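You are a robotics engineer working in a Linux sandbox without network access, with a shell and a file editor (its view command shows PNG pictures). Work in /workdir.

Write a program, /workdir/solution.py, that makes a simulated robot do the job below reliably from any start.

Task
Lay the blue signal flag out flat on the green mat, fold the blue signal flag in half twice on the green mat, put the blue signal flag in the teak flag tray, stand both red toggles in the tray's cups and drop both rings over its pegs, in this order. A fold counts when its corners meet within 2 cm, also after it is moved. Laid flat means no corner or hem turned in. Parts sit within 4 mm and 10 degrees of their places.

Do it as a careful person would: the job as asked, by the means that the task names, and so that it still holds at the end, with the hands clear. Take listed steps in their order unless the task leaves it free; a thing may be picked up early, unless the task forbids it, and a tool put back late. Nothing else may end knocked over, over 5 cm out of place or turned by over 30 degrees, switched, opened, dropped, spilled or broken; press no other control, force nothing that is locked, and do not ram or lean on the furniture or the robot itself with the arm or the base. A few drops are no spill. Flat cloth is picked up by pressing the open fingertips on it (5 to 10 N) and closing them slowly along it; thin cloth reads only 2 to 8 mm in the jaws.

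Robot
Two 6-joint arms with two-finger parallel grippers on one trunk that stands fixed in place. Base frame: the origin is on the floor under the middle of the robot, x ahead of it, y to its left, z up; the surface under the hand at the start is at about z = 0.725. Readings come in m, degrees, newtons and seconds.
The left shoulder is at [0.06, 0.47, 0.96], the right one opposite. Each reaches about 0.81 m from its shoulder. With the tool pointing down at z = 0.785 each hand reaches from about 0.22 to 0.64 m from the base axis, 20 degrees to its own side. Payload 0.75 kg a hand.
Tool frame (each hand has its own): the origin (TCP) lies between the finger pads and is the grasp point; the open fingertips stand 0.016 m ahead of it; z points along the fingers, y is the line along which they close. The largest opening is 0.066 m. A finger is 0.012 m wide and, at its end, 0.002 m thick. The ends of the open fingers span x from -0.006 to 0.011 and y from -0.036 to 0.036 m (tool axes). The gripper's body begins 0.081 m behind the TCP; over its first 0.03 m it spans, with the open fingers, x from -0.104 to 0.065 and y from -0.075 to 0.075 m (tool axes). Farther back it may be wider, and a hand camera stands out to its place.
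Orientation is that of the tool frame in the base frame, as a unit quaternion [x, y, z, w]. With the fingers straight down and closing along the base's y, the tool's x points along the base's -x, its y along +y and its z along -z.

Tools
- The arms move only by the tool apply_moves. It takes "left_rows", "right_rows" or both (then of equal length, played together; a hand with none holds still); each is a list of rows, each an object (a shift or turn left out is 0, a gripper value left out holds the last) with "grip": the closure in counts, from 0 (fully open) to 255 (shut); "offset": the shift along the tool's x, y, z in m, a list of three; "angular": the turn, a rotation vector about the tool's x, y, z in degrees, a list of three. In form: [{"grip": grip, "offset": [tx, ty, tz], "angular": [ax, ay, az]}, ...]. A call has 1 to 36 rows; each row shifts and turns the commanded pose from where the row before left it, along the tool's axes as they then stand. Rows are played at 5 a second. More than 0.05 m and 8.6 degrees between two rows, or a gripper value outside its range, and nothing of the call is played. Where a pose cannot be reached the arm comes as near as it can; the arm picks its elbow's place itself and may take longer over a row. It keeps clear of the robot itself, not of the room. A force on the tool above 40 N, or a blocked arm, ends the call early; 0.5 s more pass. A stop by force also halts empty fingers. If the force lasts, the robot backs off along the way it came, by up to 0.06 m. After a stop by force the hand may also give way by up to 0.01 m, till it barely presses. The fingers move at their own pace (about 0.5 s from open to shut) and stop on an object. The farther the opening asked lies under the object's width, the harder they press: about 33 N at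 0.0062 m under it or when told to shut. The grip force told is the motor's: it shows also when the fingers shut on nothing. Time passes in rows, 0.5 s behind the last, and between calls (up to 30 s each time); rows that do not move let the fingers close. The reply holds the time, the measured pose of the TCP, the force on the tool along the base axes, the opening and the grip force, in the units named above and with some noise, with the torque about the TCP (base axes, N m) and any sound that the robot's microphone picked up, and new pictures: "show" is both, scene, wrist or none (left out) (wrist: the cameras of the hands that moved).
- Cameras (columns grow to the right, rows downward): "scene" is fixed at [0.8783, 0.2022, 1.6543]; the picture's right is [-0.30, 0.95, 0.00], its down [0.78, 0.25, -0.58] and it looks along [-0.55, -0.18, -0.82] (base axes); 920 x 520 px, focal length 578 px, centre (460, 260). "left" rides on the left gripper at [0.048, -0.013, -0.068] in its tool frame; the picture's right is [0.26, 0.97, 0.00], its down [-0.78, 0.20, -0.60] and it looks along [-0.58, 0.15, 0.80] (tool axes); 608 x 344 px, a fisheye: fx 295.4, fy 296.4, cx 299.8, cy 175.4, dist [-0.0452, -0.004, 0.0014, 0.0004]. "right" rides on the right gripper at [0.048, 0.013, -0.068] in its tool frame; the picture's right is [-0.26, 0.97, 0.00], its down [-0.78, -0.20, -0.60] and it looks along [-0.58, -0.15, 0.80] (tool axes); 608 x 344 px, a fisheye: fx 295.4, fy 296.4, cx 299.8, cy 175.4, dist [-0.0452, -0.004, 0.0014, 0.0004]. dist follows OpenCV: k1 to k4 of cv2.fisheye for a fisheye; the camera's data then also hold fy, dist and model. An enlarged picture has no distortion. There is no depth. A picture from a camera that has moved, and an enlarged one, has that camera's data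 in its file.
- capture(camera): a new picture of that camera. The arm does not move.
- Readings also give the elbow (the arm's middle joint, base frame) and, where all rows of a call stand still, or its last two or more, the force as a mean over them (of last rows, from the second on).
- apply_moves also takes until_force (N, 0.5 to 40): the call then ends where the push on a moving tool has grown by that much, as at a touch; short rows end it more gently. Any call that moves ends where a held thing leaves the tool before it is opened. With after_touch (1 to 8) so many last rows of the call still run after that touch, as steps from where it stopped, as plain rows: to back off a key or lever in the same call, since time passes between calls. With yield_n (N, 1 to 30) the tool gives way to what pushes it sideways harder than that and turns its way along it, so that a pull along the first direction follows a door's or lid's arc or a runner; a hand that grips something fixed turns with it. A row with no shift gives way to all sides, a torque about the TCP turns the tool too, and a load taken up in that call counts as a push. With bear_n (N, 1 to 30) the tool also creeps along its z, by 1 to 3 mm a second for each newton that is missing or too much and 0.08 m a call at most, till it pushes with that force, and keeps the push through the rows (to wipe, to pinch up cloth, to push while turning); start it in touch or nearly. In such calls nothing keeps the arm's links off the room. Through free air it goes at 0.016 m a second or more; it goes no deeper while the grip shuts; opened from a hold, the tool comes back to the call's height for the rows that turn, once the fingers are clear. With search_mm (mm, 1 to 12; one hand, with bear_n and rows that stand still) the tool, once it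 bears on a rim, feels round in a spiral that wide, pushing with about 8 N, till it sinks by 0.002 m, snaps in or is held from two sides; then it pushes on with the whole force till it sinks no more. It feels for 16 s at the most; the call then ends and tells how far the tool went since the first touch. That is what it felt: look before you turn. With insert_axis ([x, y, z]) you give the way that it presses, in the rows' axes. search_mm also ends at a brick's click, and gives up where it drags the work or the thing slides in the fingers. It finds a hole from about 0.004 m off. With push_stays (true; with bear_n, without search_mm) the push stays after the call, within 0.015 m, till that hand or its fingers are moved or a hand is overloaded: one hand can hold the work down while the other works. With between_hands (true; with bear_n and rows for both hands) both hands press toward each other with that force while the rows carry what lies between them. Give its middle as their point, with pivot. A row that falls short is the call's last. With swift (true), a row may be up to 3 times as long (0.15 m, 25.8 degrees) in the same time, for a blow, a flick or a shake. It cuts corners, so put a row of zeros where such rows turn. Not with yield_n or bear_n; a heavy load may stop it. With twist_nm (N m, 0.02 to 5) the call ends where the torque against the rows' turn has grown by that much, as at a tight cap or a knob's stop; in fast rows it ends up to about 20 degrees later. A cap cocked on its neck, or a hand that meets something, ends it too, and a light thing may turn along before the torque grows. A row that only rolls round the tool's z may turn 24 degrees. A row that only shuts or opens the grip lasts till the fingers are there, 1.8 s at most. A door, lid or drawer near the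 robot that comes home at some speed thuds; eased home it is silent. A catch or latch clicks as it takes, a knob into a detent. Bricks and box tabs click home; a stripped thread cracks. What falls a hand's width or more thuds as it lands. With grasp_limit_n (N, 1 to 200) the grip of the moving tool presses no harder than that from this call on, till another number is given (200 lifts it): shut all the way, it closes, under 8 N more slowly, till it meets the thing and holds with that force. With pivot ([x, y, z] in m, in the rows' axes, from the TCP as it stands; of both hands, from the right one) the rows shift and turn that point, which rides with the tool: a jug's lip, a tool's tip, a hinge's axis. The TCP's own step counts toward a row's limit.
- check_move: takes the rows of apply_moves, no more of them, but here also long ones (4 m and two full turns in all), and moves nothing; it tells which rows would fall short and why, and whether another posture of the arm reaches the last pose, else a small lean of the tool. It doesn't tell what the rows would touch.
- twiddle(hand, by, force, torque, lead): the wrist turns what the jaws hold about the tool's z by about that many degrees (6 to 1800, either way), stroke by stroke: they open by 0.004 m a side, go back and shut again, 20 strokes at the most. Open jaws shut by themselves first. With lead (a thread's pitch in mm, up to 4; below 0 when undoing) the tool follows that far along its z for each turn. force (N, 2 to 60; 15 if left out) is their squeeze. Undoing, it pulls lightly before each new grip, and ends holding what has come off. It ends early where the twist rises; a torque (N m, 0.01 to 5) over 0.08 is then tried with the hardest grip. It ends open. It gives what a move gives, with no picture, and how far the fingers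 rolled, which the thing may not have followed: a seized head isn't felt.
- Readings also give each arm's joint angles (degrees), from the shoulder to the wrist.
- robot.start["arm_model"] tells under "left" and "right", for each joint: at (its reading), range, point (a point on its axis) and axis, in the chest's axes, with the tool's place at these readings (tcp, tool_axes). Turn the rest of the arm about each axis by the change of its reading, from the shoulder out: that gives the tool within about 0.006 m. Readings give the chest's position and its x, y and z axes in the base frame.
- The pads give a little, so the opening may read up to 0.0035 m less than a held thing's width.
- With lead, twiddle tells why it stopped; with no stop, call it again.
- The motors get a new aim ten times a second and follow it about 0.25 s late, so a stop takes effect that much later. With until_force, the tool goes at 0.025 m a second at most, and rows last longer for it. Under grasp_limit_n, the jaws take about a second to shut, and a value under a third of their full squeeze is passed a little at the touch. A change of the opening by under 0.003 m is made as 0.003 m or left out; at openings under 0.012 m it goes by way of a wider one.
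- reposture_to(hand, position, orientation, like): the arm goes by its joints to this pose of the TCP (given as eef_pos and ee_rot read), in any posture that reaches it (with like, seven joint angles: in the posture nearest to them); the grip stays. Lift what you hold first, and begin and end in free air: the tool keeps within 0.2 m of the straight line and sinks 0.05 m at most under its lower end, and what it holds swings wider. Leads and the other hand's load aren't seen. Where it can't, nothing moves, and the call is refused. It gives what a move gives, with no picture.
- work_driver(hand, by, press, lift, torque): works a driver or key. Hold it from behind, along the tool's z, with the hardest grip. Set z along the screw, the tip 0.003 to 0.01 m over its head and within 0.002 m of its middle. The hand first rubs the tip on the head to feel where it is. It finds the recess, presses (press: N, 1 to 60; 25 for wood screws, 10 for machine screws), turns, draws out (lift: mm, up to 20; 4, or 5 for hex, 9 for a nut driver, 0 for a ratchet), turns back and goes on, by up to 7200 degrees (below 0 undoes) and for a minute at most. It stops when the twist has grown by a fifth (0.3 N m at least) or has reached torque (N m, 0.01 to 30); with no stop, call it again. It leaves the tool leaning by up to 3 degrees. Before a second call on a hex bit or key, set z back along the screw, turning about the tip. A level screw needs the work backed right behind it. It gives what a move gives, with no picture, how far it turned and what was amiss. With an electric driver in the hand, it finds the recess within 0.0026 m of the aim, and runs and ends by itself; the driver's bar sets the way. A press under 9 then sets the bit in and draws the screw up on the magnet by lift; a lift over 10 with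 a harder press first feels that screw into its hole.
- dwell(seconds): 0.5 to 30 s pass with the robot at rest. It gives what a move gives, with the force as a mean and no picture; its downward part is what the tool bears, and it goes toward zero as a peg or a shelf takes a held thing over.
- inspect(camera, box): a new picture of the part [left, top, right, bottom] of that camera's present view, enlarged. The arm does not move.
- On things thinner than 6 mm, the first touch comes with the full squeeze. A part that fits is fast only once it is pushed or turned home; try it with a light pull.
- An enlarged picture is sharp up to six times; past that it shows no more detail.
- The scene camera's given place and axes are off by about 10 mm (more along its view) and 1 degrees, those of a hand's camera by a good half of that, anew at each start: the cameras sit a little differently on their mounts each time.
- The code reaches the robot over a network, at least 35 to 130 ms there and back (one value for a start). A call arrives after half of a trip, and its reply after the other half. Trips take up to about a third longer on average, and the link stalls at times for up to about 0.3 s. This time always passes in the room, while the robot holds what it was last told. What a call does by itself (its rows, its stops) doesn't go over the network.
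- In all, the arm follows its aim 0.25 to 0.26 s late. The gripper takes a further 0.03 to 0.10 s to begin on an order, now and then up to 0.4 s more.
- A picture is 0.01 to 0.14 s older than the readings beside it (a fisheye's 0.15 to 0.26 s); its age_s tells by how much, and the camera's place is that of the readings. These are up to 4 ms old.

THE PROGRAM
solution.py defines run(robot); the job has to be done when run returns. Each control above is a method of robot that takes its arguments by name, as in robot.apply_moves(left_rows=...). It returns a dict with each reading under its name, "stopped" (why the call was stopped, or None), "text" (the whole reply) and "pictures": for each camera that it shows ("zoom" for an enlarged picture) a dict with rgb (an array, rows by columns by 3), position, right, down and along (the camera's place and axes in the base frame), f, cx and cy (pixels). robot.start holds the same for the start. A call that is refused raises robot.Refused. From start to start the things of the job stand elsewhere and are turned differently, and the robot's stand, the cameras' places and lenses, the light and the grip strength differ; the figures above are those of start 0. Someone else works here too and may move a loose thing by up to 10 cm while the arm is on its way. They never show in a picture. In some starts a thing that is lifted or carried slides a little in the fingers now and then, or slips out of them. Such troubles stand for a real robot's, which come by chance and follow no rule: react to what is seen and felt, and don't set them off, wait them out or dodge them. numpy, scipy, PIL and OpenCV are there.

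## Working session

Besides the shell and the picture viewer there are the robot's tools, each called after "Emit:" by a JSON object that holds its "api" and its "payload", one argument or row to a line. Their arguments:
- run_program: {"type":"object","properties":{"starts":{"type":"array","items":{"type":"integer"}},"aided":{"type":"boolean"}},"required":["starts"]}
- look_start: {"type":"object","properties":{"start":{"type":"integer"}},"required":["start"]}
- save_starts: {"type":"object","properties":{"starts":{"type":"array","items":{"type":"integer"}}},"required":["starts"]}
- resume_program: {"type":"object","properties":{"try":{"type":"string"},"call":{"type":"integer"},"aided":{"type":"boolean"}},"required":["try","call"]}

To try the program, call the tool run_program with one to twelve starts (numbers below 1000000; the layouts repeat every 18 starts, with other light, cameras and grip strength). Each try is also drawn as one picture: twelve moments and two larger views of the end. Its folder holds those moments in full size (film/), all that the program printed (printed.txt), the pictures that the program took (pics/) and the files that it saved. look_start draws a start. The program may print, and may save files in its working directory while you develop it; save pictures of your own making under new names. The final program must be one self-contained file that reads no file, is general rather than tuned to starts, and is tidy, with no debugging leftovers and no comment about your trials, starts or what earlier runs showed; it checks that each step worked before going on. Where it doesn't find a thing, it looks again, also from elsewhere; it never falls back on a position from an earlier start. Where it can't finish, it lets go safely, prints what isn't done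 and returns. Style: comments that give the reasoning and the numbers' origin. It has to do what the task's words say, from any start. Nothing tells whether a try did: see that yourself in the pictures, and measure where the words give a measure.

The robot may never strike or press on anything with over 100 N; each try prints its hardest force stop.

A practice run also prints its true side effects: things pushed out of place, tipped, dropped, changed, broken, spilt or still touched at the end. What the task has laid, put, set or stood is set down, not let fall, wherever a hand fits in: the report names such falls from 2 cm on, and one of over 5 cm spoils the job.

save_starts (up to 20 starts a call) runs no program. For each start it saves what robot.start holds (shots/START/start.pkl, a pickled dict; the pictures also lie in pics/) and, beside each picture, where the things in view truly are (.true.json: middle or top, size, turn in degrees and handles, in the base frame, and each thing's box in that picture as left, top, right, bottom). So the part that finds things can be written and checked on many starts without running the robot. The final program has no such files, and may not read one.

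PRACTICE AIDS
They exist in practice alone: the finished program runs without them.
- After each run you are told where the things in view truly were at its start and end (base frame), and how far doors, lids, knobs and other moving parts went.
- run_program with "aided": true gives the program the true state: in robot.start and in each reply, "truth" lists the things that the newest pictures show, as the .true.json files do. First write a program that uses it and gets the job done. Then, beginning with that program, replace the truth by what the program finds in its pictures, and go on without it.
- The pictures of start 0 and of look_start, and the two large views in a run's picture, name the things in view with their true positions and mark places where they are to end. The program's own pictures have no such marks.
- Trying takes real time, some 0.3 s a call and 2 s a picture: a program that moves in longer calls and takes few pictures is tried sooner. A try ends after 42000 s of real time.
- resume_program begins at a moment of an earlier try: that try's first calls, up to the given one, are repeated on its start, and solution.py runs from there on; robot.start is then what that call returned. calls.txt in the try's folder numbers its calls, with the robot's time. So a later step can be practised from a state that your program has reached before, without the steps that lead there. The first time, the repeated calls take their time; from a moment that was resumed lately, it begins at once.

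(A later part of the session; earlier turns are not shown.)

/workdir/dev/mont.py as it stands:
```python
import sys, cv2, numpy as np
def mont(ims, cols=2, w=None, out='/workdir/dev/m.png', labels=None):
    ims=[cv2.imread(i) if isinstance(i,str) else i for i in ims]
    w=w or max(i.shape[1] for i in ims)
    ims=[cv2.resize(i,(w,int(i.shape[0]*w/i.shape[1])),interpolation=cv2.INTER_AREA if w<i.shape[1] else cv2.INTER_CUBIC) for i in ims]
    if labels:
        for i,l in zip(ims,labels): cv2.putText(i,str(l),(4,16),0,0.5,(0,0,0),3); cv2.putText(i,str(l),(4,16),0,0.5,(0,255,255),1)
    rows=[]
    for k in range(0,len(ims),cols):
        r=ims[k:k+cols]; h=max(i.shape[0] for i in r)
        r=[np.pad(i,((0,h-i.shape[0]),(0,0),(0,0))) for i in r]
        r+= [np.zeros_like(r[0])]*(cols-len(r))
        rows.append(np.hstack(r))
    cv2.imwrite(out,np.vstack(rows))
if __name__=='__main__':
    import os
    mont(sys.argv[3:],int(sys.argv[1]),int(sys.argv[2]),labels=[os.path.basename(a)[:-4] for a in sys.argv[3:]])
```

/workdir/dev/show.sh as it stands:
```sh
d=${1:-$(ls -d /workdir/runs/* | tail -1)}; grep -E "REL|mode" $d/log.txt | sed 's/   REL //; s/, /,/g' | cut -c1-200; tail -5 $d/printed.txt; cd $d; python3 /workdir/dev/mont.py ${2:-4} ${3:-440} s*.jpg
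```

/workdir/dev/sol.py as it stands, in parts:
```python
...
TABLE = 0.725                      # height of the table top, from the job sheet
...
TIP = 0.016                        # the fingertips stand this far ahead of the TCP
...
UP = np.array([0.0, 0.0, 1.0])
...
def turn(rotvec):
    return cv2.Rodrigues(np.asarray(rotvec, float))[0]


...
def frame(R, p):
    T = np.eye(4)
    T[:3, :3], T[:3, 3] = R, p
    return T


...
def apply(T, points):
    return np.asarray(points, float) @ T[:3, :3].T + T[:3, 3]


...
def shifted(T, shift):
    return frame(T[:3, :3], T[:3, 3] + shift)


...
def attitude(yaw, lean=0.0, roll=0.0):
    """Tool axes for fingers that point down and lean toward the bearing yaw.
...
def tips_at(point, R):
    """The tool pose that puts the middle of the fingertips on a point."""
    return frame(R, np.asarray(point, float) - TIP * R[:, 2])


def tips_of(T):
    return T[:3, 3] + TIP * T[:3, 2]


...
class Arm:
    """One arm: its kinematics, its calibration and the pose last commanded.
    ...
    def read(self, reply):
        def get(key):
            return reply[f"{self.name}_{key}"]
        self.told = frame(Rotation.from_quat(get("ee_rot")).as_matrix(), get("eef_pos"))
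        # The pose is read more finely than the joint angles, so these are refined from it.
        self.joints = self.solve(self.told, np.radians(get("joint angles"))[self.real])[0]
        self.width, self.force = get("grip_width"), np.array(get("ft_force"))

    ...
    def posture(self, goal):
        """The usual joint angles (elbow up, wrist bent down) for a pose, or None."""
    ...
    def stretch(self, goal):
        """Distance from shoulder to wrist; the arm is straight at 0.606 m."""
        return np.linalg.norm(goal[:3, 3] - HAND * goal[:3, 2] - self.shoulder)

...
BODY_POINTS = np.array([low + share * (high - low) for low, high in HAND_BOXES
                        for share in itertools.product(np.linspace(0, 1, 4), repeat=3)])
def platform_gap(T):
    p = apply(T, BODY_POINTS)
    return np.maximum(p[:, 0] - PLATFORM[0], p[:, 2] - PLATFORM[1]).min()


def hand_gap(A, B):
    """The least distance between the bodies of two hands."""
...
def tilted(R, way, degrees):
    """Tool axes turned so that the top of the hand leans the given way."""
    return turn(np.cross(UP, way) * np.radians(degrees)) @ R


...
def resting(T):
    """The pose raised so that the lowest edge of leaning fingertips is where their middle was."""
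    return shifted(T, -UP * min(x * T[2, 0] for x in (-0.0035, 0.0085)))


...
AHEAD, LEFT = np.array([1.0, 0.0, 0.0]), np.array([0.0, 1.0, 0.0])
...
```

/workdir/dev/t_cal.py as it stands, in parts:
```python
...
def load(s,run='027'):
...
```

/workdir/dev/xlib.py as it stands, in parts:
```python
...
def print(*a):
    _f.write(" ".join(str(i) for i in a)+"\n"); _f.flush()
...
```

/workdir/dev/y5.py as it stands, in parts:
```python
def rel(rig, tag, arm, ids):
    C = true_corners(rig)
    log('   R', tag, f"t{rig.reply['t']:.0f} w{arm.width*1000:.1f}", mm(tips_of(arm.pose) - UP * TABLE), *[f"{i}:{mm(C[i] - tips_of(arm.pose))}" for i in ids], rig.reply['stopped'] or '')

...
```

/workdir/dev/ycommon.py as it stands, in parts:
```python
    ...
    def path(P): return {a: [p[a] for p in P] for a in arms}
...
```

```bash
cd /workdir; for s in 216 217 218 219 220 221 222 223 224 228 230 232; do echo "== $s"; grep -E "^mode|R hang|T (in|shut|alone|drag)|2laid|2open|FOLD2|STOP|UNREACHED|TROUBLE" runs/032_start$s/log.txt | sed 's/, /,/g; s/ open .*//; s/h2=.*//' | cut -c1-170; done
```

```text
== 216
mode inset=0.04 top=0.09 slant=0.03 psi=0 lam=48 along=0.045 force=6.0 ff=0.0 lean2=30 
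   R hang t81 w2.1 [370,-138,82] 1:[31,-42,-82] 2:[67,-52,-46] 
   T in 1:[-54,4,22] 2:[-35,47,-11]
   T shut w2.1 1:[-35,-19,32] 2:[-50,7,1]
   T alone 1:[-38,-9,31] 2:[-48,12,-4]
   T drag 1:[-27,-26,30] 2:[-46,8,-5]
S 2laid    t124 r[380,-27,12]w2.1 C [[434,-16,2],[426,-48,22],[420,-7,31],[426,-15,6]] d03 9 d12 42 MAX 42
S 2open    t125 r[380,-22,11]w14.0 C [[434,-16,2],[426,-40,30],[418,5,19],[426,-14,6]] d03 9 d12 47 MAX 47
S FOLD2    t129 r[379,-72,77]w14.0 C [[432,10,2],[423,-12,31],[416,32,16],[424,11,4]] d03 8 d12 47 MAX 47
== 217
mode inset=0.06 top=0.09 slant=0.03 psi=15 lam=48 along=0.045 force=6.0 ff=0.0 lean2=30 
   R hang t76 w2.0 [397,-124,86] 1:[25,-69,-86] 2:[30,-67,-83] 
   T in 1:[-50,3,11] 2:[-48,8,9]
   T shut w1.7 1:[-52,2,9] 2:[-49,3,7]
   T alone 1:[-63,38,-4] 2:[-49,-1,1]
   T drag 1:[71,-91,109] 2:[-48,-1,6]
S 2laid    t114 r[375,-27,9]w1.7 C [[437,-9,1],[484,-65,4],[385,7,2],[440,-20,12]] d03 16 d12 122 MAX 122
S 2open    t115 r[375,-19,11]w14.3 C [[437,-9,2],[484,-65,4],[389,8,1],[440,-20,11]] d03 15 d12 120 MAX 120
S FOLD2    t119 r[375,-70,75]w14.3 C [[437,15,2],[484,-42,4],[390,32,4],[441,3,11]] d03 16 d12 120 MAX 120
== 218
mode inset=0.04 top=0.108 slant=0.015 psi=25 lam=48 along=0.035 force=6.0 ff=0.0 lean2=30 
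   R hang t80 w1.8 [387,-109,100] 1:[24,-13,-96] 2:[52,-46,-78] 
   T in 1:[-28,3,32] 2:[-45,15,-14]
   T shut w1.8 1:[-21,-29,42] 2:[-45,-5,-1]
   T alone 1:[-13,-21,24] 2:[-40,-12,-8]
   T drag 1:[51,-43,125] 2:[-33,-16,-12]
S 2laid    t122 r[382,17,13]w1.8 C [[410,36,3],[396,-101,11],[406,7,44],[410,27,11]] d03 12 d12 113 MAX 138
S 2open    t123 r[382,22,12]w13.8 C [[410,36,3],[395,-102,11],[405,30,43],[409,29,10]] d03 10 d12 136 MAX 139
S FOLD2    t127 r[382,-28,77]w13.8 C [[410,58,3],[400,-81,11],[403,54,42],[410,49,12]] d03 13 d12 139 MAX 140
== 219
mode inset=0.06 top=0.108 slant=0.015 psi=0 lam=48 along=0.035 force=6.0 ff=0.0 lean2=30 
   R hang t69 w1.9 [388,-128,104] 1:[-27,-40,-101] 2:[24,-65,-88] 
   T in 1:[-33,-25,25] 2:[-41,27,-3]
   T shut w1.5 1:[-41,-12,14] 2:[-44,0,-3]
   T alone 1:[-37,14,7] 2:[-36,10,-14]
   T drag 1:[-42,10,7] 2:[-36,10,-16]
S 2laid    t107 r[383,-44,12]w1.5 C [[421,-27,1],[417,-28,25],[402,-20,36],[414,-27,3]] d03 7 d12 20 MAX 40
S 2open    t108 r[383,-39,10]w13.6 C [[421,-27,2],[415,-18,15],[400,-4,22],[414,-28,2]] d03 7 d12 22 MAX 37
S FOLD2    t111 r[381,-90,75]w13.6 C [[418,-1,2],[410,9,12],[392,25,6],[412,-2,2]] d03 6 d12 25 MAX 37
== 220
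mode inset=0.04 top=0.09 slant=0.03 psi=15 lam=48 along=0.045 force=6.0 ff=0.2 lean2=30 
   R hang t78 w2.0 [376,-148,79] 1:[46,-44,-78] 2:[66,-37,-64] 
   T in 1:[-47,13,8] 2:[-36,32,-3]
   T shut w1.8 1:[-51,-5,6] 2:[-37,11,-9]
   T alone 1:[-64,25,-10] 2:[-37,12,-8]
   T drag 1:[65,-46,145] 2:[-40,-8,-8]
S 2laid    t122 r[345,-9,12]w1.8 C [[406,10,2],[461,-96,3],[374,8,35],[403,-1,9]] d03 13 d12 139 MAX 139
S 2open    t123 r[344,-5,10]w13.8 C [[406,10,2],[461,-96,3],[369,23,25],[404,-2,9]] d03 14 d12 152 MAX 152
S FOLD2    t127 r[343,-53,79]w13.8 C [[406,27,2],[459,-78,3],[368,47,12],[403,17,8]] d03 12 d12 155 MAX 155
== 221
mode inset=0.06 top=0.09 slant=0.03 psi=25 lam=48 along=0.045 force=6.0 ff=0.2 lean2=30 
   STOP 50.7 stopped in row 3 (left hand): the held thing left the tool; the comman
   R hang t86 w0.0 [308,-164,89] 1:[-21,-57,-85] 2:[62,-102,-89] 
   T in 1:[-23,-31,31] 2:[-77,25,-23]
   T shut w0.0 1:[-24,-33,30] 2:[-77,23,-23]
   T alone 1:[-23,-34,30] 2:[-77,23,-23]
TROUBLE no grip
== 222
mode inset=0.04 top=0.108 slant=0.015 psi=0 lam=48 along=0.035 force=9.0 ff=0.2 lean2=20 
   R hang t74 w1.9 [392,-152,100] 1:[15,-9,-94] 2:[31,-45,-75] 
   T in 1:[-30,1,29] 2:[-39,17,-11]
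   T shut w1.9 1:[-24,-18,7] 2:[-39,5,-10]
   T alone 1:[-24,-19,6] 2:[-33,11,-14]
   T drag 1:[-25,-20,3] 2:[-32,12,-14]
S 2laid    t117 r[353,-57,10]w1.5 C [[378,-41,1],[376,-74,22],[370,-36,29],[372,-41,2]] d03 6 d12 39 MAX 39
S 2open    t118 r[354,-52,13]w14.1 C [[378,-41,2],[380,-56,32],[369,-24,18],[373,-41,3]] d03 5 d12 37 MAX 37
S FOLD2    t122 r[353,-100,77]w14.1 C [[375,-18,1],[366,-21,31],[366,4,5],[369,-19,2]] d03 6 d12 36 MAX 36
== 223
mode inset=0.06 top=0.108 slant=0.015 psi=15 lam=48 along=0.035 force=9.0 ff=0.2 lean2=20 
   R hang t88 w2.0 [392,-95,106] 1:[-16,-36,-105] 2:[32,-59,-81] 
   T in 1:[-33,-19,35] 2:[-39,19,-9]
   T shut w1.6 1:[-21,-26,32] 2:[-39,-7,-10]
   T alone 1:[-24,-32,24] 2:[-33,9,-17]
   T drag 1:[-35,-27,20] 2:[-36,6,-16]
S 2laid    t128 r[356,-12,11]w1.6 C [[385,10,1],[387,-15,21],[376,7,33],[385,8,3]] d03 3 d12 27 MAX 33
S 2open    t129 r[357,-9,10]w13.6 C [[385,10,1],[389,-13,21],[369,14,36],[384,8,3]] d03 3 d12 37 MAX 39
S FOLD2    t133 r[357,-54,76]w13.6 C [[384,36,2],[385,18,25],[375,45,8],[383,35,3]] d03 2 d12 33 MAX 33
== 224
mode inset=0.04 top=0.09 slant=0.03 psi=25 lam=48 along=0.045 force=9.0 ff=0.0 lean2=20 
   R hang t83 w1.8 [373,-151,86] 1:[-2,-34,-86] 2:[54,-56,-60] 
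   T in 1:[-45,-16,31] 2:[-56,26,-20]
   T shut w1.5 1:[-40,-29,35] 2:[-61,3,-4]
   T alone 1:[-78,15,-6] 2:[-57,15,-15]
   T drag 1:[59,-77,115] 2:[-57,12,-10]
S 2laid    t123 r[347,-26,13]w1.5 C [[415,-15,1],[445,-56,6],[370,16,11],[403,-9,5]] d03 14 d12 104 MAX 104
S 2open    t124 r[345,-19,11]w13.5 C [[415,-14,1],[445,-56,6],[371,19,2],[402,-9,7]] d03 15 d12 105 MAX 105
S FOLD2    t128 r[349,-71,77]w13.5 C [[419,1,1],[447,-42,6],[379,37,4],[407,6,8]] d03 15 d12 104 MAX 104
== 228
mode inset=0.06 top=0.09 slant=0.03 psi=0 lam=48 along=0.045 force=9.0 ff=0.0 lean2=20 
   R hang t97 w1.8 [361,-42,82] 1:[15,-61,-82] 2:[11,-59,-82] 
   T in 1:[-44,8,18] 2:[-43,6,19]
   T shut w1.6 1:[-40,3,21] 2:[-41,18,19]
   T alone 1:[-45,15,3] 2:[-44,26,11]
   T drag 1:[-48,-6,26] 2:[-44,0,43]
S 2laid    t136 r[377,50,11]w1.6 C [[436,46,1],[417,42,42],[392,77,9],[430,44,11]] d03 12 d12 54 MAX 54
S 2open    t138 r[375,54,12]w13.6 C [[436,45,2],[421,45,38],[393,77,9],[431,43,10]] d03 10 d12 51 MAX 54
S FOLD2    t141 r[376,3,74]w13.6 C [[440,70,1],[425,74,34],[395,102,7],[435,69,9]] d03 9 d12 49 MAX 56
== 230
mode inset=0.04 top=0.108 slant=0.015 psi=15 lam=48 along=0.035 force=9.0 ff=0.0 lean2=20 
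   UNREACHED left 18 [307,-213,732] [ 65.  70.  43.  43.  27. -57.]
   UNREACHED left 48 [338,-206,732] [ 62.  70.  38.  42.  31. -58.]
   R hang t80 w1.6 [415,-194,116] 1:[37,-37,-116] 2:[50,-58,-99] 
   T in 1:[-34,1,18] 2:[-39,9,-12]
   T shut w2.1 1:[-22,-20,7] 2:[-37,-5,-17]
   T alone 1:[-22,-20,8] 2:[-32,-6,-16]
   T drag 1:[-20,-17,7] 2:[-29,-8,-17]
S 2laid    t131 r[382,-56,11]w2.1 C [[407,-41,1],[406,-71,21],[407,-43,35],[404,-43,3]] d03 4 d12 31 MAX 36
S 2open    t132 r[381,-53,9]w14.1 C [[407,-41,2],[407,-70,21],[406,-31,29],[404,-43,6]] d03 5 d12 40 MAX 40
S FOLD2    t136 r[382,-103,77]w14.1 C [[408,-27,1],[410,-38,27],[402,-5,13],[405,-28,3]] d03 4 d12 37 MAX 37
== 232
mode inset=0.06 top=0.108 slant=0.015 psi=25 lam=48 along=0.035 force=9.0 ff=0.0 lean2=20 
   R hang t75 w1.8 [379,-42,107] 1:[-29,-38,-96] 2:[8,-54,-95] 
   T in 1:[-24,-24,25] 2:[-43,6,0]
   T shut w1.9 1:[-34,-17,14] 2:[-39,-8,7]
   T alone 1:[-34,-21,9] 2:[-38,3,0]
   T drag 1:[-30,-21,5] 2:[-29,-15,-2]
S 2laid    t117 r[347,45,11]w1.9 C [[380,57,2],[371,29,27],[377,41,25],[377,58,2]] d03 3 d12 14 MAX 39
S 2open    t118 r[347,50,11]w13.9 C [[379,57,1],[370,33,33],[377,54,33],[377,58,3]] d03 3 d12 22 MAX 41
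S FOLD2    t122 r[349,1,76]w13.9 C [[381,80,1],[369,82,24],[367,95,24],[379,81,1]] d03 2 d12 13 MAX 31
```

```bash
cd /workdir; ls runs/032_start232/*.jpg | sed 's/.*\///' | tr '\n' ' '; python3 dev/mont.py 4 480 $(for s in 232 223 222 219; do ls runs/032_start$s/*_2laid*.jpg runs/032_start$s/*_2open*.jpg runs/032_start$s/*_FOLD2*.jpg runs/032_start$s/*_PAT*.jpg; done)
```

```text
s01_trayr.jpg s02_trayr.jpg s03_sidesl.jpg s04_sidesr.jpg s05_sidesl.jpg s06_sidesr.jpg s07_scoopedr.jpg s08_hangr.jpg s09_beforer.jpg s10_inr.jpg s11_shutr.jpg s12_dragr.jpg s13_2at72l.jpg s14_at72r.jpg s15_2laidl.jpg s16_2openl.jpg s17_FOLD2l.jpg s18_PATr.jpg 
```

View /workdir/dev/m.png

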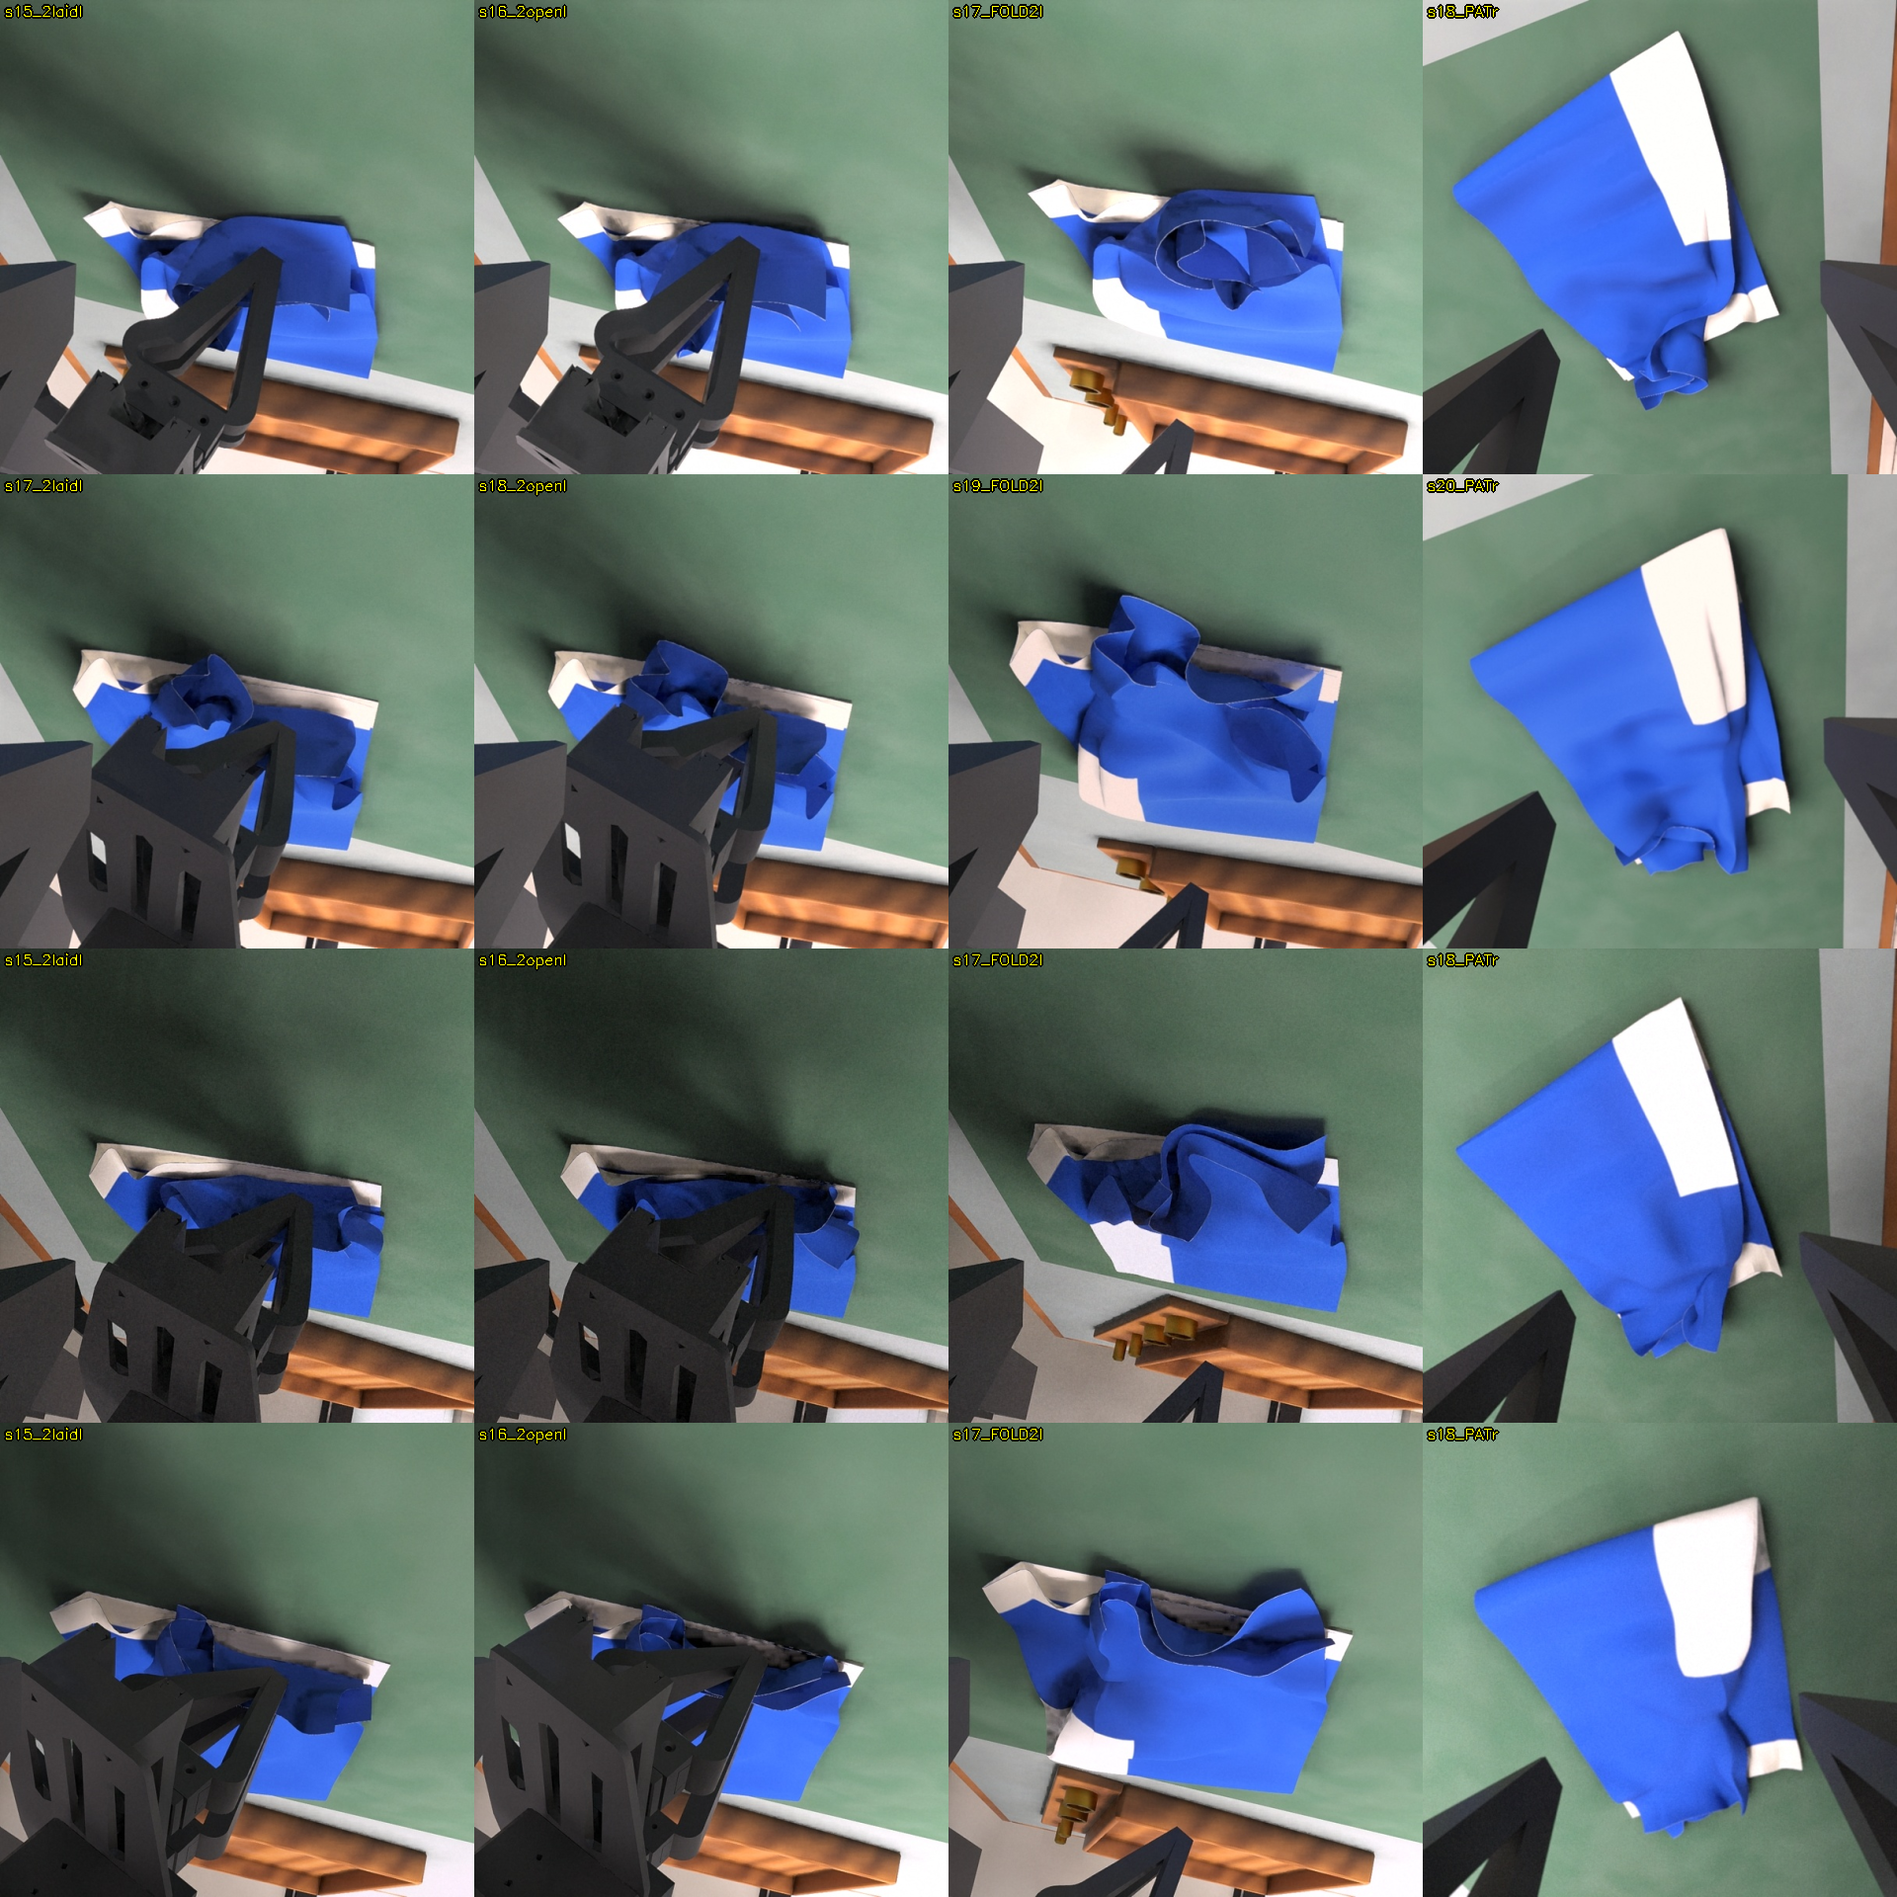

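```bash
cd /workdir; ls -t dev/*.py | head -40 | tr '\n' ' '; echo; ls runs | sed 's/_start.*//' | uniq -c | tr '\n' ';'; echo; for f in y1 y2 y3; do echo "=== $f"; grep -n "^def \|TUNE.update" dev/$f.py | cut -c1-220; done; cat src/46_tray_sight.py | sed -n '/class Tray/,/def seen/p'
```

```text
dev/sol.py dev/y5.py dev/ycommon.py dev/y4_old.py dev/y4.py dev/devtools.py dev/lint.py dev/y3.py dev/y2.py dev/t_cal.py dev/t_side.py dev/y1.py dev/t_hair.py dev/t_corner.py dev/t_tray.py dev/build.py dev/meas.py dev/xc3.py dev/x18.py dev/x17.py dev/x16.py dev/xc2.py dev/x15.py dev/xcommon.py dev/x14.py dev/x13.py dev/x12.py dev/x11.py dev/x10.py dev/fake.py dev/an12.py dev/x9.py dev/x8.py dev/x7.py dev/plan2.py dev/beam.py dev/x6.py dev/col.py dev/carve.py dev/x5.py 
      1 002;      4 003;      6 004;      1 005;     12 006;     12 007;      3 008;     12 009;     12 010;     12 011;     12 012;     12 013;     12 014;     12 015;     12 016;     12 017;      1 018;      1 019;     12 020;     12 021;      1 022;      1 023;      1 024;      1 025;      1 026;     12 027;     12 029;     12 030;     12 031;     12 032;
=== y1
1:def fold2(rig,end):
6:def run(robot):
9:    TUNE.update(fast=k%2==1,short=[0.018,0.014,0.018][k%3],height=[0.015,0.015,0.02,0.02][k%4],carry=[0.055,0.09,0.13][k//4],tilt2=[20,20,10][k%3])
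=== y2
1:def lower_tip_at(point, R, opening):
5:def slip_under(rig, hems, height, depth, tag):
22:def raise_hem(rig, arm, corner, first, span, end, inset, lean=20):
30:def side_hold(arm, flip, tilt):
34:def far_corners(rig, corners):
54:def intool(rig, tag):
58:def fold1(rig, corners):
89:def release(rig, poses):
99:def grip2(rig):
122:def fold2(rig, mat, station):
162:def run(robot):
164:    TUNE.update(span=[0.044,0.056][k%2],end=[0.010,0.020,0.028][k%3],inset=[0.008,0.014][k//6],depth=[0.011,0.015][k//2%2],slack=[0.004,0.014][k//3%2],
=== y3
1:def intool(rig, tag, arm, ids):
5:def pairs(rig, tag):
10:def fold1(rig, corners, place):
39:def lower_tip_at(point, R, opening):
43:def find_tent(view, corner):
54:def grip2(rig, c):
86:def fold2(rig, mat, place):
131:def run(robot):
133:    TUNE.update(open1=[0.032,0.044][k%2],f1=[8.0,11.0][k//6],bias=0.003,run=[0.118,0.09][k//3%2],
class Tray:
    """The tray's place: middle x, y and turn. Its axes are ahead (away from its ledge) and left.

    All its measures were taken from close pictures.
    """
    BODY = np.vstack([box_corners([-0.0925, -0.125, 0], [0.1425, 0.125, 0.032]),
                      box_corners([-0.1425, -0.123, 0], [-0.0925, 0.123, 0.006])])
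    FLOOR = 0.006                  # the top of its floor and of its ledge
    INSIDE = np.array([0.025, 0.0, FLOOR])
    HALF_INSIDE = np.array([0.1115, 0.119])
    CUPS = np.array([[-0.1155, 0.033, 0.022], [-0.1155, 0.093, 0.022]])
    PEGS = np.array([[-0.1155, -0.093, 0.030], [-0.1155, -0.033, 0.030]])

    def __init__(self, place):
        self.place = np.array(place, float)
        self.pose = frame(turn(UP * self.place[2]), at(self.place, TABLE))
        self.yaw = np.degrees(self.place[2])

    def world(self, points):
        return apply(self.pose, points)

    def seen(self, views):
```

```bash
cd /workdir; for s in 216 217 218 219 220 221 222 223 224 228 230 232; do grep -E "^P (FOLD1)|^PINCH" runs/032_start$s/log.txt | sed 's/, /,/g' | tr '\n' ' '; echo; done; grep -n "STOP" -B6 -A8 runs/032_start221/log.txt | cut -c1-200
```

```text
PINCH l w1.8 aim [-1,0,0] d [126,117] r w1.8 aim [-2,-5,0] d [129,113] P FOLD1   t64 L short/in/z [5,4] [3,12] R [-2,1] [0,0] at [415,184] [399,-194] 0.48 0.742 
PINCH l w4.2 aim [-2,4,1] d [118,114] r w2.2 aim [-1,-5,0] d [119,110] P FOLD1   t59 L short/in/z [-6,9] [2,15] R [0,-1] [0,0] at [424,179] [428,-200] 0.43 0.744 
PINCH l w2.0 aim [-4,3,1] d [125,118] r w1.8 aim [-1,-1,2] d [125,118] P FOLD1   t61 L short/in/z [0,7] [3,14] R [-2,2] [0,0] at [410,210] [402,-169] 0.47 0.742 
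PINCH l w1.9 aim [0,4,0] d [126,119] r w1.9 aim [-1,-2,1] d [127,114] P FOLD1   t53 L short/in/z [3,5] [3,11] R [-1,1] [0,0] at [411,177] [404,-202] 0.48 0.744 
PINCH l w2.0 aim [0,2,1] d [131,117] r w2.2 aim [-1,-4,1] d [130,118] P FOLD1   t60 L short/in/z [8,4] [3,11] R [0,1] [0,1] at [417,172] [408,-207] 0.49 0.742 
PINCH l w2.1 aim [-3,6,1] d [126,112] r w2.1 aim [-2,-2,1] d [117,109] P FOLD1   t58 L short/in/z [-230,85] [0,12] R [-83,-45] [4,0] at [318,148] [287,-221] 0.67 0.753 
PINCH l w1.5 aim [-2,4,1] d [130,117] r w1.9 aim [0,1,2] d [124,118] P FOLD1   t58 L short/in/z [4,6] [3,13] R [0,3] [0,0] at [407,170] [407,-210] 0.46 0.744 
PINCH l w1.8 aim [-2,2,1] d [130,115] r w1.8 aim [-2,-1,1] d [123,118] P FOLD1   t72 L short/in/z [0,8] [3,14] R [-2,2] [0,0] at [406,208] [408,-171] 0.46 0.743 
PINCH l w1.8 aim [-1,4,0] d [127,114] r w1.8 aim [-2,1,2] d [124,119] P FOLD1   t66 L short/in/z [10,1] [3,12] R [-5,5] [0,0] at [408,172] [401,-206] 0.45 0.742 
PINCH l w1.8 aim [-1,3,0] d [127,111] r w1.8 aim [0,-3,1] d [133,116] P FOLD1   t78 L short/in/z [3,10] [3,18] R [4,0] [0,0] at [403,259] [398,-120] 0.43 0.745 
PINCH l w1.6 aim [-1,2,0] d [120,118] r w1.8 aim [-3,-2,0] d [125,89] P FOLD1   t60 L short/in/z [0,6] [3,15] R [1,2] [0,1] at [431,126] [428,-254] 0.44 0.746 
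PINCH l w1.8 aim [-1,3,0] d [122,121] r w2.1 aim [-1,0,1] d [128,106] P FOLD1   t58 L short/in/z [-3,6] [3,13] R [1,0] [0,1] at [403,262] [397,-117] 0.45 0.742 
14-     stroke l 0.10 z0.9 F15 w44.1 | r 0.31 z1.0 F16 w44.1 | 
15-     stroke l -0.20 z0.7 F14 w38.2 | r -0.03 z0.9 F18 w37.8 | 
16-     stroke l 0.13 z0.7 F15 w30.7 | r 0.14 z1.0 F17 w31.5 | 
17-     stroke l -0.10 z0.6 F14 w17.6 | r 0.14 z0.8 F19 w19.9 | 
18-     stroke l -0.10 z0.6 F16 w2.1 | r 0.13 z0.7 F19 w2.1 | 
19-PINCH l w2.1 aim [-3, 6, 1] d [126, 112] r w2.1 aim [-2, -2, 1] d [117, 109]
20:   STOP 50.7 stopped in row 3 (left hand): the held thing left the tool; the comman
21-S hang     t51 l[414,166,45]w0.0 r[423,-189,43]w1.9 C [[295,158,0],[308,-216,11],[527,-220,8],[539,154,13]] d03 244 d12 219 MAX 444 open 0.8 top 0.777 stopped in row 3 (left hand): the held thing l
22-   plat [62, 63] 
23-P fling   t52 L short/in/z [-241, 48] [0, 12] R [-88, -29] [9, 15] at [308, 144] [336, -226] 0.66 0.755
24-P drawn   t54 L short/in/z [-230, 87] [0, 13] R [-76, -42] [7, 0] at [318, 148] [288, -221] 0.66 0.75
25-   plat [71, 72] 
26-P free    t58 L short/in/z [-230, 85] [0, 12] R [-83, -45] [4, 0] at [318, 148] [287, -221] 0.67 0.753
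27-P FOLD1   t58 L short/in/z [-230, 85] [0, 12] R [-83, -45] [4, 0] at [318, 148] [287, -221] 0.67 0.753
28-   lean 28 32
```

```bash
cd /workdir; cat > /tmp/k4.py <<'E'
import sys,pickle; sys.path.insert(0,'/workdir/dev')
from sol import *
np.set_printoptions(suppress=True,precision=0,linewidth=200)
st=pickle.load(open('/workdir/shots/0/start.pkl','rb')); R=Arm('right',st); L=Arm('left',st)
def d(a,T):
    q=a.posture(T); return f"{a.name[0]} {None if q is None else np.degrees(q)} s{a.stretch(T):.3f} low{(apply(T,BODY_POINTS)[:,2].min()-TABLE)*1000:.0f} pl{platform_gap(T)*1000:.0f}"
def toe(p,Rm): return frame(Rm,np.asarray(p)-Rm@[0.0085,0,TIP])
for xf,y0,ln,lf,yw in ((0.30,-0.03,30,12,0),(0.30,-0.03,25,10,0),(0.29,-0.02,25,12,0),(0.28,-0.02,22,10,0),(0.30,-0.06,25,10,0),(0.30,-0.03,25,25,45),(0.30,-0.03,25,25,90)):
    N=resting(toe([xf+0.014,y0,TABLE],attitude(0,ln))); F=toe([xf+0.15,y0,TABLE],attitude(0,lf)) if yw==0 else tips_at([xf+0.135,y0,TABLE],attitude(yw,lf))
    print(xf,y0,ln,lf,yw,'gap',round(hand_gap(N,F)*1000),'|',d(L,N),'|',d(R,F))
    mid=(tips_of(N)+tips_of(F))/2; rel=[shifted(T,-mid) for T in (N,F)]
    for x,y,h,yaw,t in ((mid[0],y0,0.2,0,0),(0.43,-0.05,0.2,-45,0),(0.47,-0.06,0.2,-90,10),(0.59,-0.06,0.2,-90,30),(0.59,-0.08,0.2,-90,35),(0.33,-0.06,0.014,-90,6),(0.30,-0.06,0.006,-90,0)):
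        P=frame(tilted(turn(UP*np.radians(yaw)),-AHEAD,t),[x,y,TABLE+h])
        if (xf,ln,y0) in ((0.30,25,-0.03),): print('     ',round(x,2),y,h,yaw,t,d(L,P@rel[0]),'|',d(R,P@rel[1]))
E
python3 /tmp/k4.py
```

```text
0.3 -0.03 30 12 0 gap 32 | l [ 73.  53.  71. -37.  52.  95.] s0.524 low48 pl32 | r [ 51.  60.  54. -11.  59.  56.] s0.565 low69 pl194
0.3 -0.03 25 10 0 gap 26 | l [ 71.  53.  70. -30.  53.  89.] s0.529 low55 pl38 | r [51. 61. 51. -9. 62. 54.] s0.570 low71 pl197
      0.39 -0.03 0.2 0 0 l [ 71.  38.  60. -24.  76.  76.] s0.553 low251 pl141 | r [51. 51. 33. -8. 90. 50.] s0.595 low267 pl197
      0.43 -0.05 0.2 -45 0 l [58. 27. 77. -7. 51. 16.] s0.509 low251 pl141 | r [ 45.  47.  41. -10.  92.  90.] s0.585 low267 pl211
      0.47 -0.06 0.2 -90 10 l [ 45.  38.  60.  13.  58. -52.] s0.551 low245 pl195 | r [ 45.  39.  56. -14.  85. 137.] s0.559 low261 pl195
      0.59 -0.06 0.2 -90 30 l [ 41.  50.  42.   2.  50. -57.] s0.584 low225 pl273 | r [ 42.  51.  39. -28.  76. 138.] s0.588 low232 pl275
      0.59 -0.08 0.2 -90 35 l [ 43.  51.  42.  -4.  45. -53.] s0.585 low216 pl259 | r [ 41.  43.  55. -34.  65. 144.] s0.562 low223 pl262
      0.33 -0.06 0.014 -90 6 l [ 56.  40.  96.  25.  22. -57.] s0.447 low62 pl62 | r [ 57.  39.  94. -13.  52. 156.] s0.453 low78 pl62
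      0.3 -0.06 0.006 -90 0 l [ 57.  40.  97.  33.  25. -61.] s0.442 low57 pl44 | r [ 58.  40.  96.  -7.  53. 152.] s0.449 low73 pl44
0.29 -0.02 25 12 0 gap 20 | l [ 72.  51.  74. -31.  51.  91.] s0.517 low55 pl28 | r [ 53.  61.  53. -11.  60.  58.] s0.567 low69 pl184
0.28 -0.02 22 10 0 gap 19 | l [ 72.  51.  74. -27.  51.  88.] s0.516 low59 pl22 | r [53. 60. 53. -9. 61. 57.] s0.565 low71 pl177
0.3 -0.06 25 10 0 gap 26 | l [ 72.  59.  57. -28.  59.  86.] s0.558 low55 pl38 | r [49. 56. 62. -9. 56. 53.] s0.547 low71 pl197
0.3 -0.03 25 25 45 gap 0 | l [ 71.  53.  70. -30.  53.  89.] s0.529 low55 pl38 | r [50. 48. 84. -6. 24. 10.] s0.489 low48 pl144
      0.38 -0.03 0.2 0 0 l [ 71.  38.  59. -24.  76.  76.] s0.553 low251 pl141 | r [50. 29. 76. -3. 50.  7.] s0.512 low244 pl156
      0.43 -0.05 0.2 -45 0 l [57. 30. 73. -7. 53. 15.] s0.520 low251 pl141 | r [ 50.  31.  73. -22.  62.  58.] s0.520 low244 pl186
      0.47 -0.06 0.2 -90 10 l [ 46.  40.  56.  12.  60. -51.] s0.559 low246 pl196 | r [ 53.  37.  65. -33.  78. 107.] s0.542 low229 pl170
      0.59 -0.06 0.2 -90 30 l [ 42.  53.  36.   1.  53. -56.] s0.592 low226 pl273 | r [ 48.  50.  50. -51.  69. 112.] s0.572 low197 pl213
      0.59 -0.08 0.2 -90 35 l [ 44.  54.  35.  -4.  48. -52.] s0.592 low216 pl259 | r [ 47.  45.  62. -59.  63. 122.] s0.548 low188 pl203
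      0.33 -0.06 0.014 -90 6 l [ 57.  41.  93.  23.  23. -54.] s0.457 low62 pl62 | r [ 66.  43.  93. -35.  57. 135.] s0.459 low49 pl35
      0.3 -0.06 0.006 -90 0 l [ 58.  41.  95.  31.  26. -58.] s0.452 low57 pl44 | r [ 67.  43.  94. -28.  57. 130.] s0.455 low50 pl14
0.3 -0.03 25 25 90 gap 26 | l [ 71.  53.  70. -30.  53.  89.] s0.529 low55 pl38 | r [ 43.  52.  75.  29.  39. -68.] s0.514 low48 pl179
      0.38 -0.03 0.2 0 0 l [ 71.  38.  59. -24.  76.  76.] s0.553 low251 pl141 | r [ 43.  34.  67.  20.  63. -54.] s0.536 low244 pl179
      0.43 -0.05 0.2 -45 0 l [57. 30. 73. -7. 53. 15.] s0.520 low251 pl141 | r [42. 25. 82.  1. 48. -3.] s0.494 low244 pl184
      0.47 -0.06 0.2 -90 10 l [ 46.  40.  56.  12.  60. -51.] s0.559 low246 pl196 | r [ 51.  24.  88. -35.  50.  70.] s0.476 low227 pl176
      0.59 -0.06 0.2 -90 30 l [ 42.  53.  36.   1.  53. -56.] s0.592 low226 pl273 | r [ 45.  36.  77. -63.  40.  86.] s0.508 low192 pl201
      0.59 -0.08 0.2 -90 35 l [ 44.  54.  35.  -4.  48. -52.] s0.592 low216 pl259 | r [ 44.  34.  85. -77.  38. 100.] s0.485 low183 pl188
      0.33 -0.06 0.014 -90 6 l [ 57.  41.  93.  23.  23. -54.] s0.457 low62 pl62 | r [ 66.  35. 111. -58.  34. 115.] s0.390 low48 pl40
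      0.3 -0.06 0.006 -90 0 l [ 58.  41.  95.  31.  26. -58.] s0.452 low57 pl44 | r [ 67.  34. 112. -47.  32. 107.] s0.385 low50 pl16
```

```bash
cd /workdir; cat > /tmp/k5.py <<'E'
exec(open('/tmp/k4.py').read().split('for xf,y0')[0])
xf,y0=0.30,-0.03
for ln in (25,32):
  for yw,lf in ((45,0),(45,8),(60,10),(60,20),(90,20),(135,20),(120,20),(-45,0)):
    N=resting(toe([xf+0.014,y0,TABLE],attitude(0,ln))); F=tips_at([xf+0.142,y0,TABLE],attitude(yw,lf))
    print(ln,yw,lf,'gap',round(hand_gap(N,F)*1000),d(R,F))
E
python3 /tmp/k5.py; sed -n '/^class Mat/,/^def /p' src/30_calib.py | head -30
```

```text
25 45 0 gap 27 r [49. 65. 43. -0. 72.  4.] s0.583 low82 pl188
25 45 8 gap 13 r [49. 57. 59. -1. 56.  5.] s0.553 low72 pl177
25 60 10 gap 17 r [ 48.  56.  62.   3.  52. -13.] s0.547 low70 pl172
25 60 20 gap 17 r [ 47.  50.  76.   8.  34. -18.] s0.512 low56 pl163
25 90 20 gap 28 r [ 44.  54.  69.  20.  45. -59.] s0.530 low56 pl186
25 135 20 gap 5 r [  42.   66.   43.   21.   73. -100.] s0.583 low56 pl197
25 120 20 gap 19 r [ 42.  61.  54.  22.  63. -88.] s0.564 low56 pl198
25 -45 0 gap 27 r [49. 65. 43.  0. 72. 94.] s0.583 low82 pl188
32 45 0 gap 45 r [49. 65. 43. -0. 72.  4.] s0.583 low82 pl188
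32 45 8 gap 30 r [49. 57. 59. -1. 56.  5.] s0.553 low72 pl177
32 60 10 gap 34 r [ 48.  56.  62.   3.  52. -13.] s0.547 low70 pl172
32 60 20 gap 33 r [ 47.  50.  76.   8.  34. -18.] s0.512 low56 pl163
32 90 20 gap 41 r [ 44.  54.  69.  20.  45. -59.] s0.530 low56 pl186
32 135 20 gap 25 r [  42.   66.   43.   21.   73. -100.] s0.583 low56 pl197
32 120 20 gap 36 r [ 42.  61.  54.  22.  63. -88.] s0.564 low56 pl198
32 -45 0 gap 45 r [49. 65. 43.  0. 72. 94.] s0.583 low82 pl188
class Mat:
    """The mat's rectangle: middle x, y and turn. Its axes are ahead and to the left."""

    def __init__(self, x, y, yaw):
        self.place = np.array([x, y, yaw], float)

    @property
    def pose(self):
        return frame(turn(UP * self.place[2]), at(self.place, TABLE))

    @property
    def corners(self):
        signs = np.array([[-1, -1], [1, -1], [1, 1], [-1, 1]])
        return apply(self.pose, np.c_[signs * MAT / 2, np.zeros(4)])

    def covers(self, points, margin=0.0):
        return np.all(np.abs(apply(inverse(self.pose), points)[..., :2]) < MAT / 2 - margin, axis=-1)


def find_mat(view):
class MatEdges:
    """The points of one picture where green borders on the grey table."""

    def __init__(self, view):
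        self.view = view
        rgb = smooth(view.rgb)
        p, n = edges(rgb[..., 0] + rgb[..., 2], 5)
        inside, outside = sample(rgb, p - 3.5 * n) + 1, sample(rgb, p + 3.5 * n) + 1
        # The table is 1.44 times as bright as the mat in green, and a further 1.23 and
        # 1.19 times in red and blue, whatever the camera's colour cast.
```

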